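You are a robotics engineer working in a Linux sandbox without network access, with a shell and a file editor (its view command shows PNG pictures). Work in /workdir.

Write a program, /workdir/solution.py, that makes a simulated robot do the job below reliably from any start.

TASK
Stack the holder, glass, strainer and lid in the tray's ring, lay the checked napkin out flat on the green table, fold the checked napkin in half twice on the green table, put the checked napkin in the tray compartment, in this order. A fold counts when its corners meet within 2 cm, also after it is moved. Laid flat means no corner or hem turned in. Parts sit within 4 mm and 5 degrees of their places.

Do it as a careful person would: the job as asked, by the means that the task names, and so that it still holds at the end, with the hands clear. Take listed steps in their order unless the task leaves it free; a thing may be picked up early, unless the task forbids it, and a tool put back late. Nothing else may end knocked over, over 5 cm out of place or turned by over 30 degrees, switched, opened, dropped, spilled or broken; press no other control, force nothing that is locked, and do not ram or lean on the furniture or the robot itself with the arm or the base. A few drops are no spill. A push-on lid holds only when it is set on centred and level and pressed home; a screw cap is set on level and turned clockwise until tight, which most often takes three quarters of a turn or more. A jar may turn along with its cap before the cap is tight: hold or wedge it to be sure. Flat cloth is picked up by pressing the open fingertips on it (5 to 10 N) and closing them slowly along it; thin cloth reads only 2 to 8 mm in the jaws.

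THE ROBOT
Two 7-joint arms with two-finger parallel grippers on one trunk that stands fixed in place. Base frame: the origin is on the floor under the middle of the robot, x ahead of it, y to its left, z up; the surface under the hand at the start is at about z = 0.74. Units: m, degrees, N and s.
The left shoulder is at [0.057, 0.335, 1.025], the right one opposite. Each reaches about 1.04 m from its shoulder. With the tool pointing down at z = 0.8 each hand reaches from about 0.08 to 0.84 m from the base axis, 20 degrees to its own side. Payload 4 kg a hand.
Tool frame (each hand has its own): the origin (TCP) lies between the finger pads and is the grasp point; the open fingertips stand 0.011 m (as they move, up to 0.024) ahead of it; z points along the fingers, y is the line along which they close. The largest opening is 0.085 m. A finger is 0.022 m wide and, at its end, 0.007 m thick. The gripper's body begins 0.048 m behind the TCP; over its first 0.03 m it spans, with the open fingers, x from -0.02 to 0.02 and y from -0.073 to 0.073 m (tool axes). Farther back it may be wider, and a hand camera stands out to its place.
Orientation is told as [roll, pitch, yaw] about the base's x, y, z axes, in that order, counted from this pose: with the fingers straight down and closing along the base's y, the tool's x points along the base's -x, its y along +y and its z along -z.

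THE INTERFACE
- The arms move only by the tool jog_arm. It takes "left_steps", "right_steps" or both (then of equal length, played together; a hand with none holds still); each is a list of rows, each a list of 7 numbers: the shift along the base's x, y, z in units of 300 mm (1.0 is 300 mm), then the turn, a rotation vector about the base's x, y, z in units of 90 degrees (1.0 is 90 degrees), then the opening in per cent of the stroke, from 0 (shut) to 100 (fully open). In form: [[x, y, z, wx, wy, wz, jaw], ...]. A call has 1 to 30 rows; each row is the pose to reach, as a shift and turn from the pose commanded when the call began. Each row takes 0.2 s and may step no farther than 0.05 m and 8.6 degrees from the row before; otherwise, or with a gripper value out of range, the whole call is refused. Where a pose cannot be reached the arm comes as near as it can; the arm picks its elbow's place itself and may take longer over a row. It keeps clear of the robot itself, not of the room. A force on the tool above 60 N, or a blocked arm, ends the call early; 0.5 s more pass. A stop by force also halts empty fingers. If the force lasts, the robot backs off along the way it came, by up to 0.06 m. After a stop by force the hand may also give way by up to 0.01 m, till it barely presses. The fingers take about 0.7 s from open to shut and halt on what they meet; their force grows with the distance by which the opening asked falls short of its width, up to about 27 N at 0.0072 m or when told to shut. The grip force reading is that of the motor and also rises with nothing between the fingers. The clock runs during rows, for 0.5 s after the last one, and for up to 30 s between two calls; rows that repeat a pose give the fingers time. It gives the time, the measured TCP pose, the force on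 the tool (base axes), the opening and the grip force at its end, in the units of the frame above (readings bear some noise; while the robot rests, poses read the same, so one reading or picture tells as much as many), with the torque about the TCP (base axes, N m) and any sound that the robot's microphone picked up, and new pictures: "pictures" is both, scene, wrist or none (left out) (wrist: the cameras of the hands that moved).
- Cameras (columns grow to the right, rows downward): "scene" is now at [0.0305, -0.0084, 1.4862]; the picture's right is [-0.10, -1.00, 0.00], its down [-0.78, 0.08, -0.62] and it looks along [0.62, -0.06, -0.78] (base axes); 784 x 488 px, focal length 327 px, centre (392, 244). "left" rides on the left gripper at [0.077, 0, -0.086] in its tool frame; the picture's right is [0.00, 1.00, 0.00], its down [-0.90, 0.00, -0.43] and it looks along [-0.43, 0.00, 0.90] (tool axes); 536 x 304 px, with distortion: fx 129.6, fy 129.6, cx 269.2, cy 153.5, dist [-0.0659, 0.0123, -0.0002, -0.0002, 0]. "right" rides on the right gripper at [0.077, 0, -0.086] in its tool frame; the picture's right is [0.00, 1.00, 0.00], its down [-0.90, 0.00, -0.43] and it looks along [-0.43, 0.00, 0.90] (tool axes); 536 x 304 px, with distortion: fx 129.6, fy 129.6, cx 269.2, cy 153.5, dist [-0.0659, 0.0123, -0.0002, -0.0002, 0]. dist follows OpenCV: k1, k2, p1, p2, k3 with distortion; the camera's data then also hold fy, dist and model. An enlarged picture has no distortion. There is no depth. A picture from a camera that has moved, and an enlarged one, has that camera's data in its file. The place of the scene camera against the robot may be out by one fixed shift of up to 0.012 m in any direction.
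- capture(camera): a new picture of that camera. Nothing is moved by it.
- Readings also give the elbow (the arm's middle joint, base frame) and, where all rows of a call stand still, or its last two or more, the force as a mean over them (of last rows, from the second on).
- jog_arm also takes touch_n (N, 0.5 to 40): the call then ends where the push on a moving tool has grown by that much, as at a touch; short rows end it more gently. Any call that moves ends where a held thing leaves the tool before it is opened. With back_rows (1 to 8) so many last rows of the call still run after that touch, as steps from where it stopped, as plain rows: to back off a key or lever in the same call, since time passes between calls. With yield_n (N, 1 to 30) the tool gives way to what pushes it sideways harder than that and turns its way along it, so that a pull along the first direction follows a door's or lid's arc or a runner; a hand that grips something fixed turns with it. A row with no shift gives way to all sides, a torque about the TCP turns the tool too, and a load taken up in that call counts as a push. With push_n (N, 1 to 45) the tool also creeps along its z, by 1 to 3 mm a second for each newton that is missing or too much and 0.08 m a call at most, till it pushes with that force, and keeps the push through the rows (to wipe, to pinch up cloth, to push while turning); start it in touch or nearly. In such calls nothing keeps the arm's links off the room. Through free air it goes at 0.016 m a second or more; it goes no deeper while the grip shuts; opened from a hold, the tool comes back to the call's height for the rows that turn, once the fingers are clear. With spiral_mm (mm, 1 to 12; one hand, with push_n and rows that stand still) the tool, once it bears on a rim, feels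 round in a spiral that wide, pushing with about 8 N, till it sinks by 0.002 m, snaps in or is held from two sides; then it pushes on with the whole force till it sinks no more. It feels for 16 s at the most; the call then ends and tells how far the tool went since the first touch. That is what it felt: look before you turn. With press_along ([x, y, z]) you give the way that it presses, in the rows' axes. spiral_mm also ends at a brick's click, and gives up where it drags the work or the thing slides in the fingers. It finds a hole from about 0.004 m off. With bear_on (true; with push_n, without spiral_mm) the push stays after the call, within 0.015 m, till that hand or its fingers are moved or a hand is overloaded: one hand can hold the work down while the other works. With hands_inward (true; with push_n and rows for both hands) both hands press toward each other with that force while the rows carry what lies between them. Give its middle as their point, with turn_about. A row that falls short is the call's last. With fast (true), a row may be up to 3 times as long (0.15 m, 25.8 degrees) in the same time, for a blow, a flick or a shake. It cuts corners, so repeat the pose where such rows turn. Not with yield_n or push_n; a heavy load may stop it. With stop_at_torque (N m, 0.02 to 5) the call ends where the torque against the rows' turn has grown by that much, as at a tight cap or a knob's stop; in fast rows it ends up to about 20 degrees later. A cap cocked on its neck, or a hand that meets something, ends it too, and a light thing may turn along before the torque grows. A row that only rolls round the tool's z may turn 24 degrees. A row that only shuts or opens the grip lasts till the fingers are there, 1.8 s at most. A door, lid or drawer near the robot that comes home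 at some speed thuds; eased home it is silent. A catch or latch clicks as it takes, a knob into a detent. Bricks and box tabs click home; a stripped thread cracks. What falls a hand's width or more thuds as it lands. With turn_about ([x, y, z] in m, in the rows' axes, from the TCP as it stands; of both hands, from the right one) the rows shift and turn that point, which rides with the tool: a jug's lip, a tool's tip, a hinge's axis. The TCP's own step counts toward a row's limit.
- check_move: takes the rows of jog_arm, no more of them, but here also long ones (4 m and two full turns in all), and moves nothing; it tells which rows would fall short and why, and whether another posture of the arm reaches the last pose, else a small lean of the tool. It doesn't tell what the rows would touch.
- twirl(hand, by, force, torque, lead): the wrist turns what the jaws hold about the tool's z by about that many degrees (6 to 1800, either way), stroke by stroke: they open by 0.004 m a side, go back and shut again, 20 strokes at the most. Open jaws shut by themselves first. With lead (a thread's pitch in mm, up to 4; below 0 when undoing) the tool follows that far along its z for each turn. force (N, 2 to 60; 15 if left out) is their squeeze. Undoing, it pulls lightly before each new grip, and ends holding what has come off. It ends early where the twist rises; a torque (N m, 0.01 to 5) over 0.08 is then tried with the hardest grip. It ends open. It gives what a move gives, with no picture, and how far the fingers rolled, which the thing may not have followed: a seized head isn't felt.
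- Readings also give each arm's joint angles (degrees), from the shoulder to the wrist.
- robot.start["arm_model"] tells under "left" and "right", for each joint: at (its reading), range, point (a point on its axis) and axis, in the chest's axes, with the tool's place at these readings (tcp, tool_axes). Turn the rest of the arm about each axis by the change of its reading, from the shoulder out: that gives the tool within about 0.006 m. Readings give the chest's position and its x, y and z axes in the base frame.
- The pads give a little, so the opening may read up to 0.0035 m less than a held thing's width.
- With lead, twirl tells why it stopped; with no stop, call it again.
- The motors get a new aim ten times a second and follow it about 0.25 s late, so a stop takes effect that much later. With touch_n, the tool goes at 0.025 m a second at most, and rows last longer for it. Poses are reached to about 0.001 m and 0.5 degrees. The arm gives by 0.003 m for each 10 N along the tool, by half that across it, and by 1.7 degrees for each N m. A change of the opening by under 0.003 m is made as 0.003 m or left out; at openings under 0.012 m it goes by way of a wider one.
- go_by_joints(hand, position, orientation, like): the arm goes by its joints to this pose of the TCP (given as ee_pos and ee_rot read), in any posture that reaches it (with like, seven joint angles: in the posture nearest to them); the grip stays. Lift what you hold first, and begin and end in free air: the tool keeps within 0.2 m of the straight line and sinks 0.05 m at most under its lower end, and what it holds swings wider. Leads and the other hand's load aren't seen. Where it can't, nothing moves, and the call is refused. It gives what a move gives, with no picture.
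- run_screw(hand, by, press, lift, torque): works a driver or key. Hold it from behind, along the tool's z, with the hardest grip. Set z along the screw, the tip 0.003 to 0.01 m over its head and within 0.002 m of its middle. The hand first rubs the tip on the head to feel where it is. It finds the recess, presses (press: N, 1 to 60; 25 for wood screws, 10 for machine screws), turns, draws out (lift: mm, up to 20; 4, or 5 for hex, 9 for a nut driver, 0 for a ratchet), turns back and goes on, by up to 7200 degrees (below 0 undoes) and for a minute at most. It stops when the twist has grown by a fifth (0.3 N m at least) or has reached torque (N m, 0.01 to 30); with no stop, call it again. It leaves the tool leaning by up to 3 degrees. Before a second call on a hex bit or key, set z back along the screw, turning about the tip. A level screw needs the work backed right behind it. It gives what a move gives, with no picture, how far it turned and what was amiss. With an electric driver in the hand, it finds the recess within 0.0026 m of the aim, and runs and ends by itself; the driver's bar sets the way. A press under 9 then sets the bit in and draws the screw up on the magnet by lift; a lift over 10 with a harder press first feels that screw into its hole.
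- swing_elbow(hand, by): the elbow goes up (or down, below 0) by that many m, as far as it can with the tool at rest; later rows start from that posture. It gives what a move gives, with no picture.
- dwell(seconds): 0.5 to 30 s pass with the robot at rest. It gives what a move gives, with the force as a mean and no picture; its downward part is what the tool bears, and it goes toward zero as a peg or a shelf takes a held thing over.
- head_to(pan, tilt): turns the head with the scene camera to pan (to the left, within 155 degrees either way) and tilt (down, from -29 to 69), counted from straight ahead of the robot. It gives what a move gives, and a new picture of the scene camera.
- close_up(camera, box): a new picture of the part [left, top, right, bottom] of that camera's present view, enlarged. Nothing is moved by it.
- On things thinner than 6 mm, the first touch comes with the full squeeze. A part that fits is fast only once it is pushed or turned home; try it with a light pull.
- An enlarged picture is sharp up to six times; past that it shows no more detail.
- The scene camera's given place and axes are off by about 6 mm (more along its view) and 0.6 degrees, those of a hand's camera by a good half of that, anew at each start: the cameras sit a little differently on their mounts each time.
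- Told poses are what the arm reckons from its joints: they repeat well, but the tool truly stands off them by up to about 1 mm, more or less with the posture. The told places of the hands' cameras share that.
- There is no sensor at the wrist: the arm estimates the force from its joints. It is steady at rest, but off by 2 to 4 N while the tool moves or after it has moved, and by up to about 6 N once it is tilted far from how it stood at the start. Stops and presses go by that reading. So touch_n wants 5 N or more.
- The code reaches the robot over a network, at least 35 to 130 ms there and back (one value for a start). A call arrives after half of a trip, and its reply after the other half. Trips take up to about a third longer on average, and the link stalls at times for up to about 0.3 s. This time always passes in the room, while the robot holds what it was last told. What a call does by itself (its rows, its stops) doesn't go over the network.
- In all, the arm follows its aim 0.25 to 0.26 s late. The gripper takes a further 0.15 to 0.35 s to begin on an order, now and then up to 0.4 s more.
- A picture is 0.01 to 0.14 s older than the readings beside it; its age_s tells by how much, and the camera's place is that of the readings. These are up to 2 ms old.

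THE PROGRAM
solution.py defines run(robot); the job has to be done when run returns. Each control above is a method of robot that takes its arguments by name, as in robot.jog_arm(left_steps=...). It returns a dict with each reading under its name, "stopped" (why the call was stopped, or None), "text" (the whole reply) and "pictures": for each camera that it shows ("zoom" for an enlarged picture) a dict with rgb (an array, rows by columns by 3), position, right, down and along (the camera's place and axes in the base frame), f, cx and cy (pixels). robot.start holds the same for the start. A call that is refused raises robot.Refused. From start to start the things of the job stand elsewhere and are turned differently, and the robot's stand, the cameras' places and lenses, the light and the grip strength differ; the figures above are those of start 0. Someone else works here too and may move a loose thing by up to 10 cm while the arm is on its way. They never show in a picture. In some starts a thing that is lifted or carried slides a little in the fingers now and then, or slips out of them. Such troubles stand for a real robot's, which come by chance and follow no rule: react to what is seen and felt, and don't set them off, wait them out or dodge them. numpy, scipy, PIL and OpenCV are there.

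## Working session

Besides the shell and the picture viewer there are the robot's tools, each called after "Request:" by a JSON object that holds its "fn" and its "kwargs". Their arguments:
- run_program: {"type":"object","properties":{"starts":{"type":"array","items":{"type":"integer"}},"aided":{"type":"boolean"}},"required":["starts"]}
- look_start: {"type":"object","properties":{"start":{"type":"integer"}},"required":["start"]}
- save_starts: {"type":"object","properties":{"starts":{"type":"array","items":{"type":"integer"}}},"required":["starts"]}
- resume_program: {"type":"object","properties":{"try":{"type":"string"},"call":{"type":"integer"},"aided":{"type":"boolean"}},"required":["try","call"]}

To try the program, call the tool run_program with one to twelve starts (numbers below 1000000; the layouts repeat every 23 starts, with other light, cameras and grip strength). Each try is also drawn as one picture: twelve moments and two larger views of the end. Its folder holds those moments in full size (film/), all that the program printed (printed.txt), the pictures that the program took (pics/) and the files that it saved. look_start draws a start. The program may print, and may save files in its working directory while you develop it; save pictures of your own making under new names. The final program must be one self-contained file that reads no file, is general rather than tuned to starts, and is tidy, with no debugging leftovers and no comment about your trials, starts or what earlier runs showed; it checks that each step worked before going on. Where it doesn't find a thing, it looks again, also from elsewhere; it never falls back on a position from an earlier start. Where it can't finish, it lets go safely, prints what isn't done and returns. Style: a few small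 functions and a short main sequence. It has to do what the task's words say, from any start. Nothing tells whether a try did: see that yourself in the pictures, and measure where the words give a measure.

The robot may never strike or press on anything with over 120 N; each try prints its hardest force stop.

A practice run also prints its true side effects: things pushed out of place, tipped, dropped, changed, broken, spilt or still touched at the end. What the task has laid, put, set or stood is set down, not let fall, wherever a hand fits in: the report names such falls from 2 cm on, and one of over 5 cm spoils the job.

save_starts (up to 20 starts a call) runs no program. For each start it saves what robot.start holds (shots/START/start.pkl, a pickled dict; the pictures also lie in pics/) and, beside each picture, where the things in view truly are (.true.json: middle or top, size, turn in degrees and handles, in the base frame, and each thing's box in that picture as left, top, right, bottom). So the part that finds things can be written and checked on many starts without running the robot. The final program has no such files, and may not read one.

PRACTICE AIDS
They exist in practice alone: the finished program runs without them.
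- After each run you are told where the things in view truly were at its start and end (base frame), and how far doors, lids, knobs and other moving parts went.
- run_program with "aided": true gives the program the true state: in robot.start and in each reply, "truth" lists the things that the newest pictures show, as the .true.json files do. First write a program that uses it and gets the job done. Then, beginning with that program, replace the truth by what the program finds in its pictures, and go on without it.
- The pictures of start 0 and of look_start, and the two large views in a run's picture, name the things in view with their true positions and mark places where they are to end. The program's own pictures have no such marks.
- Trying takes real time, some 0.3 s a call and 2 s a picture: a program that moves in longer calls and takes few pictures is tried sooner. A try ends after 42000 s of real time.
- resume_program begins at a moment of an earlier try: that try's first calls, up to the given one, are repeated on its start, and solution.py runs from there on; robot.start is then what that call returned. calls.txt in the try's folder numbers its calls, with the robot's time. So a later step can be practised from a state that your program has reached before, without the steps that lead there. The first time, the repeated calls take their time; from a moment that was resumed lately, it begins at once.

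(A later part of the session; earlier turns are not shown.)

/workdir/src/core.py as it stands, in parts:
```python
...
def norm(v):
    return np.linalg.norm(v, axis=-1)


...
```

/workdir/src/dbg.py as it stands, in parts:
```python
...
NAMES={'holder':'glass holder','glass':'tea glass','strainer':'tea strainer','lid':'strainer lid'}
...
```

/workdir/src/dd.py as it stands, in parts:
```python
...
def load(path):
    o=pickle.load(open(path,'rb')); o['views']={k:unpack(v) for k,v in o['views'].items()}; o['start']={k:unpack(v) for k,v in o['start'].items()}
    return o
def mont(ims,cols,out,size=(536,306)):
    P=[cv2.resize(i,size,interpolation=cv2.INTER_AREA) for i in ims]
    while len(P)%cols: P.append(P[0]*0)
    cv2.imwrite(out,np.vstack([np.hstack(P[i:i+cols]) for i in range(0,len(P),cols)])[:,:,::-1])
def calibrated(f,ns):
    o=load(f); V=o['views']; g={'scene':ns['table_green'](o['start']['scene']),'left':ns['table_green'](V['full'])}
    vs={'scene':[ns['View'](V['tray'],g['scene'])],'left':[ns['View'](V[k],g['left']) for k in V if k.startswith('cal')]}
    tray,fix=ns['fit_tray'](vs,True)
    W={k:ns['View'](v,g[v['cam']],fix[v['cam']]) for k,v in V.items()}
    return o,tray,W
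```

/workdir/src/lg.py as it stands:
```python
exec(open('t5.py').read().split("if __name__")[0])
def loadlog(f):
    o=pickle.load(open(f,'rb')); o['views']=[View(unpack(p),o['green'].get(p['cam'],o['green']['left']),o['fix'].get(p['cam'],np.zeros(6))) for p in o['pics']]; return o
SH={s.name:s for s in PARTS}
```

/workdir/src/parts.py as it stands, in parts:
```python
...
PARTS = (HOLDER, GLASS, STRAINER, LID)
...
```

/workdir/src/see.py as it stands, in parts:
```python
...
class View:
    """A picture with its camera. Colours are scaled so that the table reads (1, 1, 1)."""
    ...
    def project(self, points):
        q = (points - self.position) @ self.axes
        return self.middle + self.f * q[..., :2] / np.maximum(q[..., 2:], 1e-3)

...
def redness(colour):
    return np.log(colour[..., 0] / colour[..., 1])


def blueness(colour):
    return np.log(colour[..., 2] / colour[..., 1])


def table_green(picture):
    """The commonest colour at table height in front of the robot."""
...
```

View /tmp/a.png

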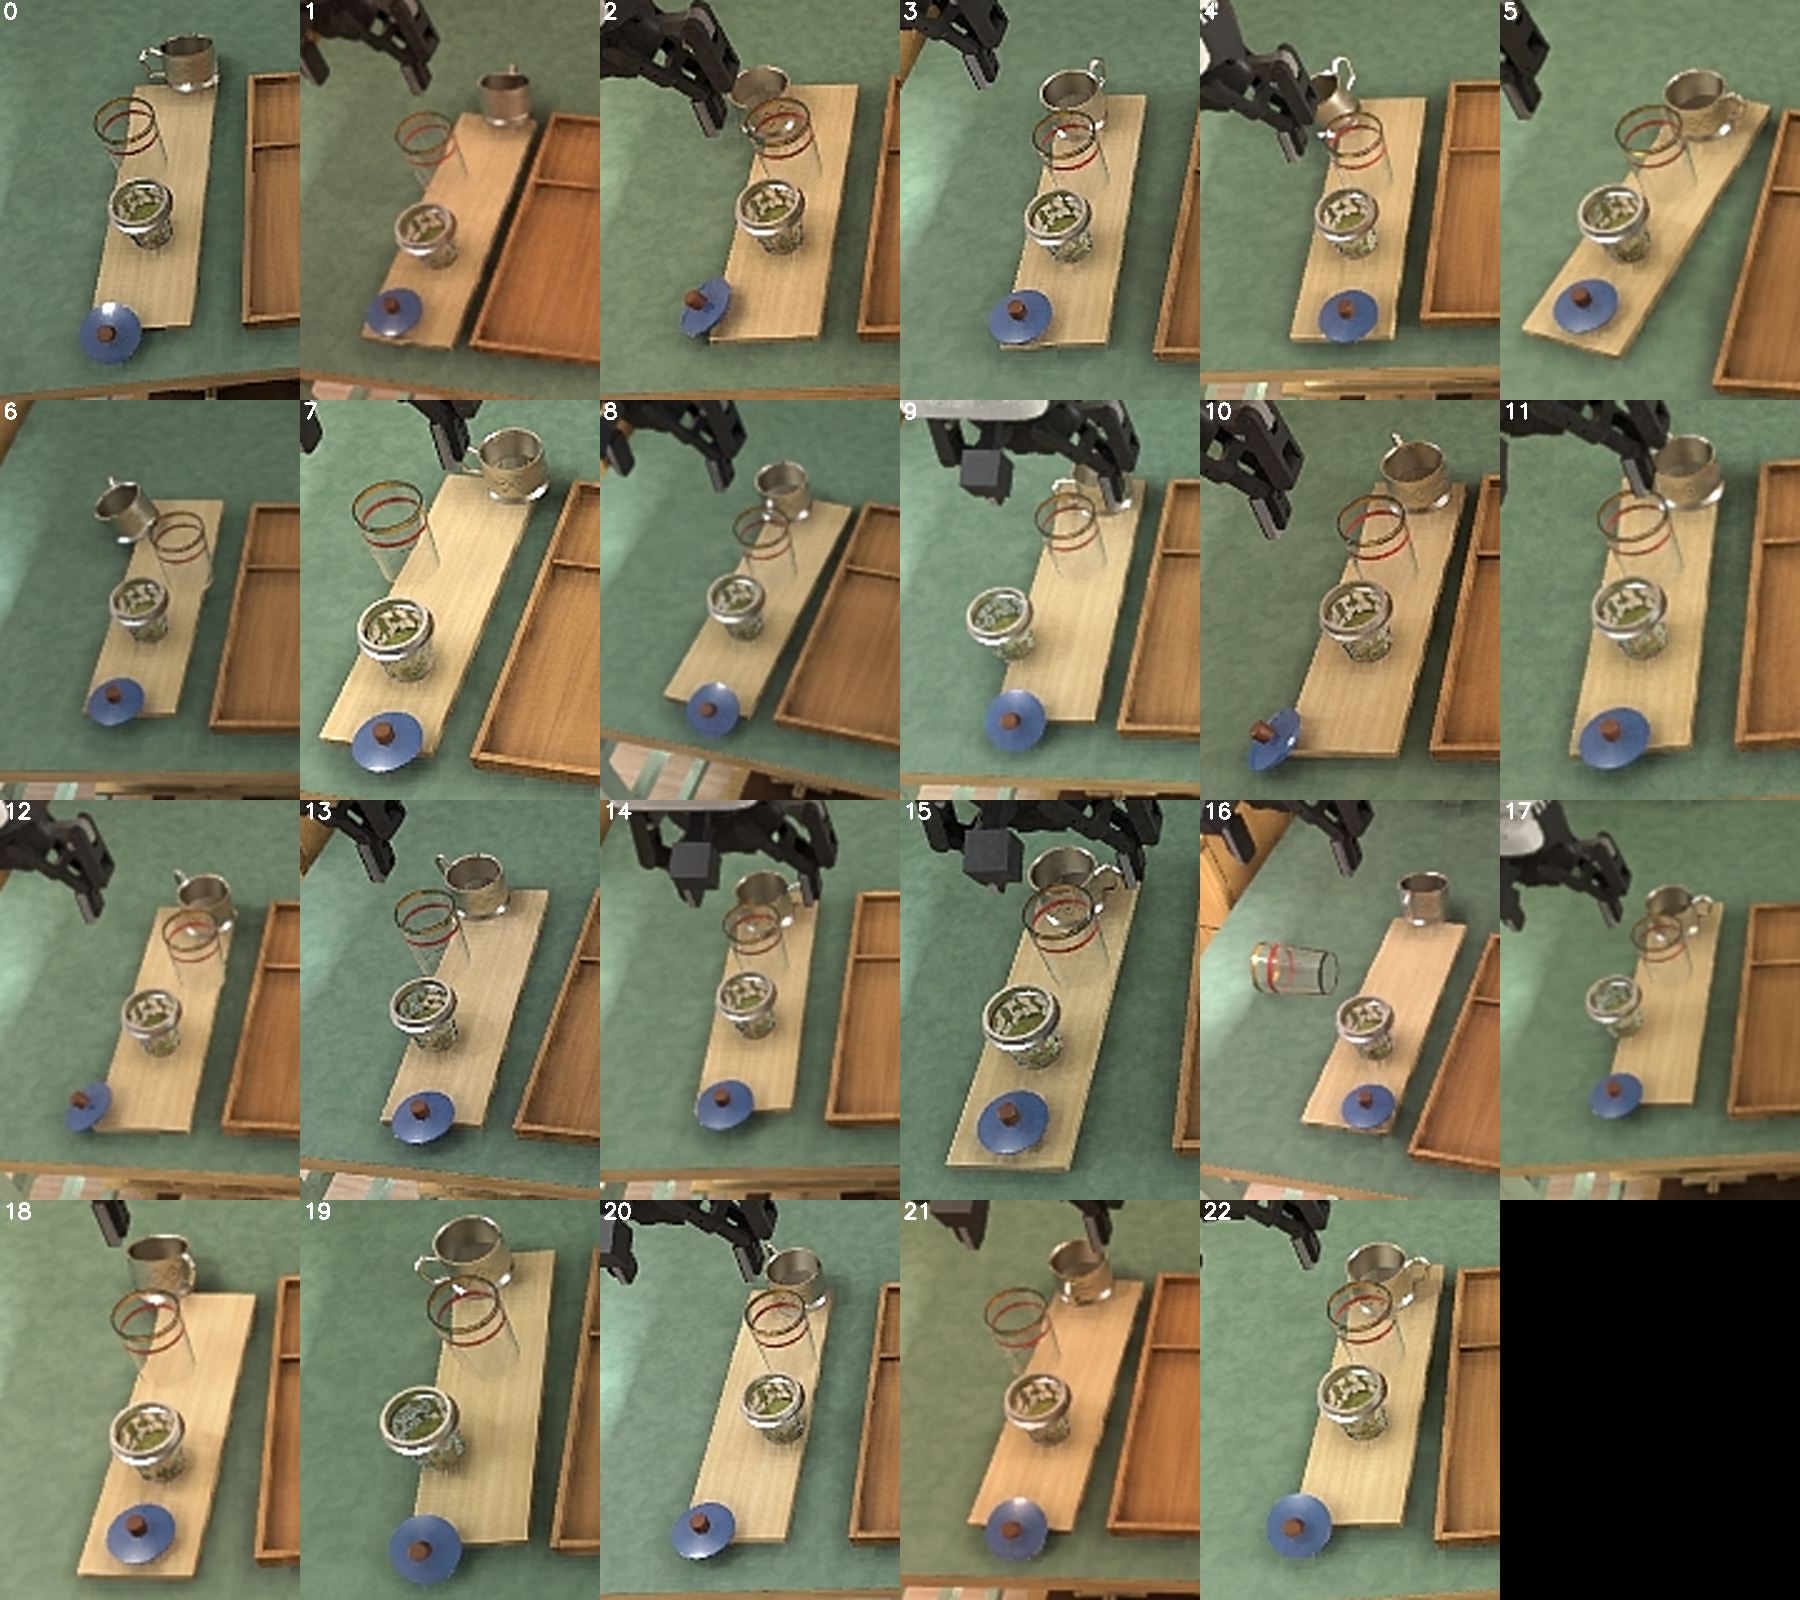

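```bash
cd /workdir/src; cat dd.py; cat > /tmp/r.py <<'E'
exec(open('lg.py').read())
import json
ims=[]
def maps(v,c,half=0.26):
    u=v.project(c); s=int(half*v.f/norm(c-v.position)); x0,y0=int(u[0]-s*0.6),int(u[1]-s*0.8); im=v.image[max(0,y0):y0+int(1.6*s),max(0,x0):x0+int(1.2*s)]
    im=cv2.resize(im,(300,400),interpolation=cv2.INTER_LINEAR)
    cm=lambda a,lo,hi: cv2.applyColorMap(np.uint8(np.clip((a-lo)/(hi-lo),0,1)*255),cv2.COLORMAP_TURBO)[...,::-1].copy()
    return [(im*[100,120,100]).clip(0,255).astype(np.uint8),cm(redness(im),-0.4,1.0),cm(blueness(im),-0.7,0.7)]
for s in (1,6,13,21):
    st=pickle.load(open(f'../shots/{s}/start.pkl','rb')); p=st['pictures']['scene']
    T={t['name']:t for t in json.load(open(f'../shots/{s}/pics/000_scene.true.json'))['things']}
    ims+=maps(View(p,table_green(p)),np.mean([T[n]['centre'] for n in NAMES.values()],0))
o=loadlog('../runs/025_start26/log.pkl'); T=o['truth0']; c=np.mean([T[n]['centre'] for n in NAMES.values()],0)
print([(i,p['cam'],p['box']) for i,p in enumerate(o['pics'])][:12])
ims+=maps(o['views'][7],c)
for f in ('030_start46','030_start47'):
    o=loadlog(f'../runs/{f}/log.pkl'); T=o['truth0']; c=np.mean([T[n]['centre'] for n in NAMES.values()],0)
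    print([(i,p['cam'],p['box']) for i,p in enumerate(o['pics'])][:8])
    ims+=maps(o['views'][7],c)
mont(ims,6,'/tmp/a.png',(300,400))
E
python3 - < /tmp/r.py
```

```text
import pickle,cv2,numpy as np,glob
def unpack(d):
    d=dict(d); d['rgb']=cv2.imdecode(d.pop('png'),cv2.IMREAD_UNCHANGED); return d
def load(path):
    o=pickle.load(open(path,'rb')); o['views']={k:unpack(v) for k,v in o['views'].items()}; o['start']={k:unpack(v) for k,v in o['start'].items()}
    return o
def mont(ims,cols,out,size=(536,306)):
    P=[cv2.resize(i,size,interpolation=cv2.INTER_AREA) for i in ims]
    while len(P)%cols: P.append(P[0]*0)
    cv2.imwrite(out,np.vstack([np.hstack(P[i:i+cols]) for i in range(0,len(P),cols)])[:,:,::-1])
def calibrated(f,ns):
    o=load(f); V=o['views']; g={'scene':ns['table_green'](o['start']['scene']),'left':ns['table_green'](V['full'])}
    vs={'scene':[ns['View'](V['tray'],g['scene'])],'left':[ns['View'](V[k],g['left']) for k in V if k.startswith('cal')]}
    tray,fix=ns['fit_tray'](vs,True)
    W={k:ns['View'](v,g[v['cam']],fix[v['cam']]) for k,v in V.items()}
    return o,tray,W
[(0, 'scene', [0, 0, 784, 488]), (1, 'scene', [243, 195, 476, 340]), (2, 'left', [111, 25, 428, 205]), (3, 'left', [110, 25, 429, 205]), (4, 'scene', [312, 209, 412, 271]), (5, 'left', [178, 97, 360, 200]), (6, 'left', [0, 0, 536, 304]), (7, 'scene', [136, 168, 445, 360]), (8, 'scene', [231, 198, 331, 261]), (9, 'left', [194, 97, 344, 182]), (10, 'scene', [231, 198, 332, 261]), (11, 'left', [165, 100, 373, 218])]
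[(0, 'scene', [0, 0, 784, 488]), (1, 'scene', [228, 167, 490, 329]), (2, 'left', [109, 24, 428, 205]), (3, 'left', [111, 26, 427, 206]), (4, 'scene', [298, 183, 410, 252]), (5, 'left', [180, 102, 353, 200]), (6, 'left', [0, 0, 536, 304]), (7, 'scene', [0, 0, 784, 488])]
[(0, 'scene', [0, 0, 784, 488]), (1, 'scene', [227, 170, 487, 333]), (2, 'left', [111, 26, 428, 206]), (3, 'left', [111, 25, 429, 206]), (4, 'scene', [309, 186, 420, 255]), (5, 'left', [179, 95, 358, 196]), (6, 'left', [0, 0, 536, 304]), (7, 'scene', [0, 0, 784, 488])]
```

View /tmp/a.png

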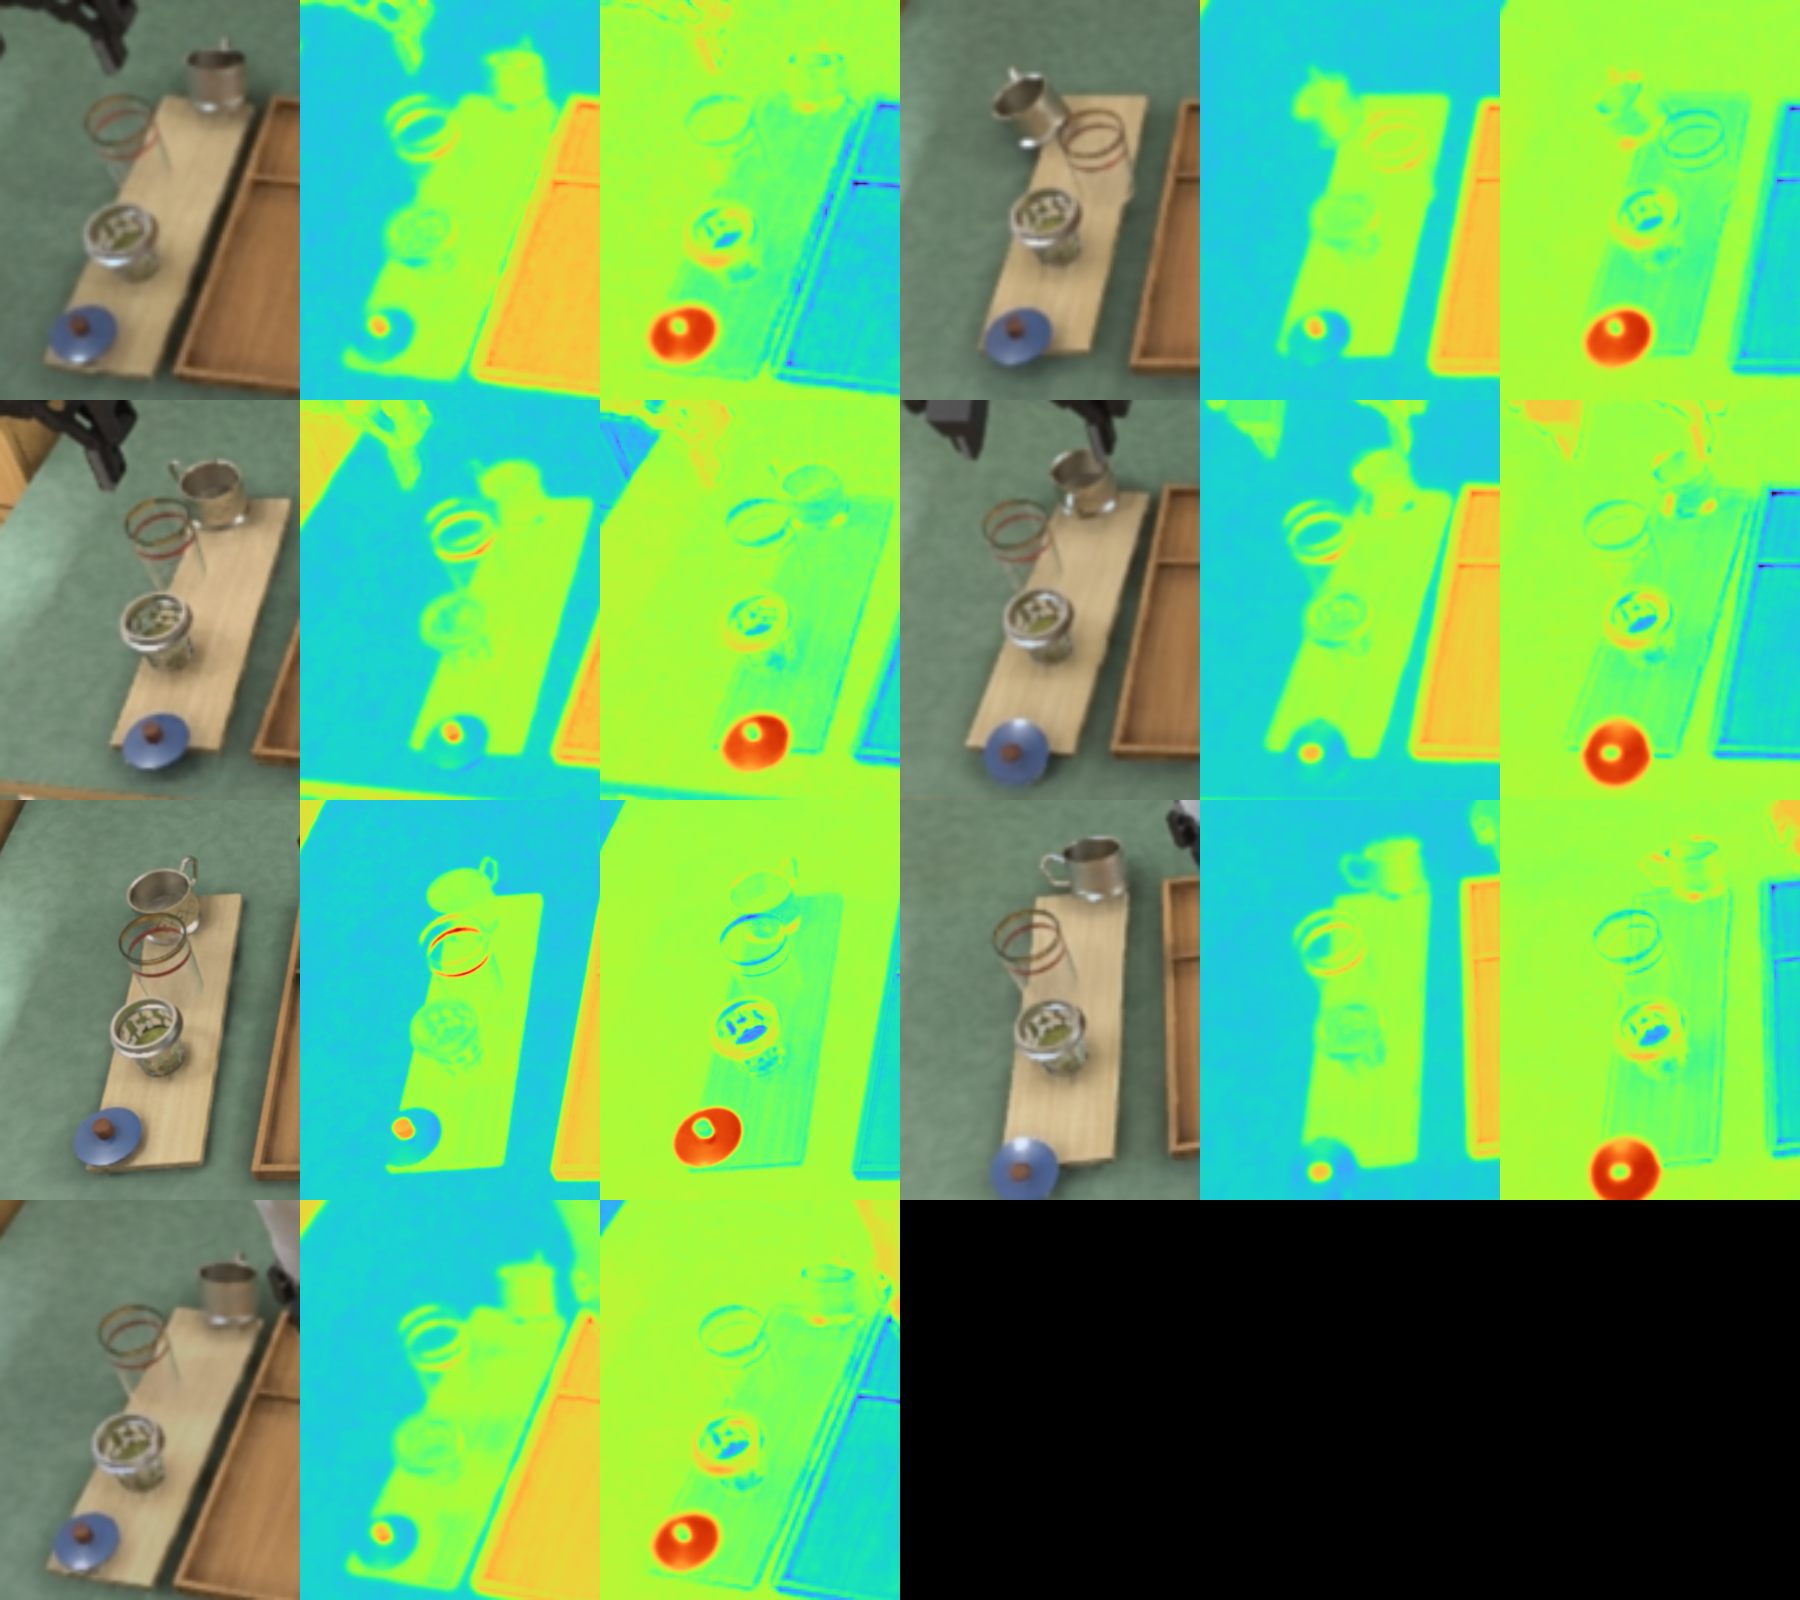

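```bash
cd /workdir/src; cat > /tmp/r.py <<'E'
exec(open('lg.py').read())
ims=[]
cm=lambda a,lo,hi: cv2.applyColorMap(np.uint8(np.clip((a-lo)/(hi-lo),0,1)*255),cv2.COLORMAP_TURBO)[...,::-1].copy()
def crop(v,c,half=0.05,n=240):
    u=v.project(c); s=half*v.f/norm(c-v.position); k=n/(2*s); M=np.array([[k,0,n/2-k*u[0]],[0,k,n/2-k*u[1]]]); return cv2.warpAffine(v.image,M,(n,n),flags=cv2.INTER_LINEAR,borderValue=(1,1,1))
for f in ('024_start23','024_start39'):
    o,tray,W=calibrated(f'../runs/{f}/data.pkl',globals()); T=o['truth0']; print(list(W))
    for sh in PARTS[:3]:
        n=NAMES[sh.name]
        for v in (W['s '+n],W['w0 '+n]):
            im=crop(v,np.array(T[n]['centre'])); ims+=[(im*[100,120,100]).clip(0,255).astype(np.uint8),cm(redness(im),-0.2,1.0),cm(blueness(im),-0.8,0.4),cm(np.log(im[...,1]),-1.2,0.8)]
bar=np.tile(np.linspace(0,1,240),(240,1)); b=cm(bar,0,1); b[:,::24]=0; ims.append(b)
mont(ims,8,'/tmp/a.png',(240,240))
E
python3 - < /tmp/r.py
```

```text
['tray', 'board', 's glass holder', 's tea glass', 's tea strainer', 's strainer lid', 'cal0', 'cal1', 'full', 'cal2', 'w0 glass holder', 'w1 glass holder', 'w0 tea glass', 'w1 tea glass', 'w0 tea strainer', 'w1 tea strainer', 'w0 strainer lid', 'w1 strainer lid']
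['tray', 'board', 's glass holder', 's tea glass', 's tea strainer', 's strainer lid', 'cal0', 'cal1', 'full', 'cal2', 'w0 glass holder', 'w1 glass holder', 'w0 tea glass', 'w1 tea glass', 'w0 tea strainer', 'w1 tea strainer', 'w0 strainer lid', 'w1 strainer lid']
```

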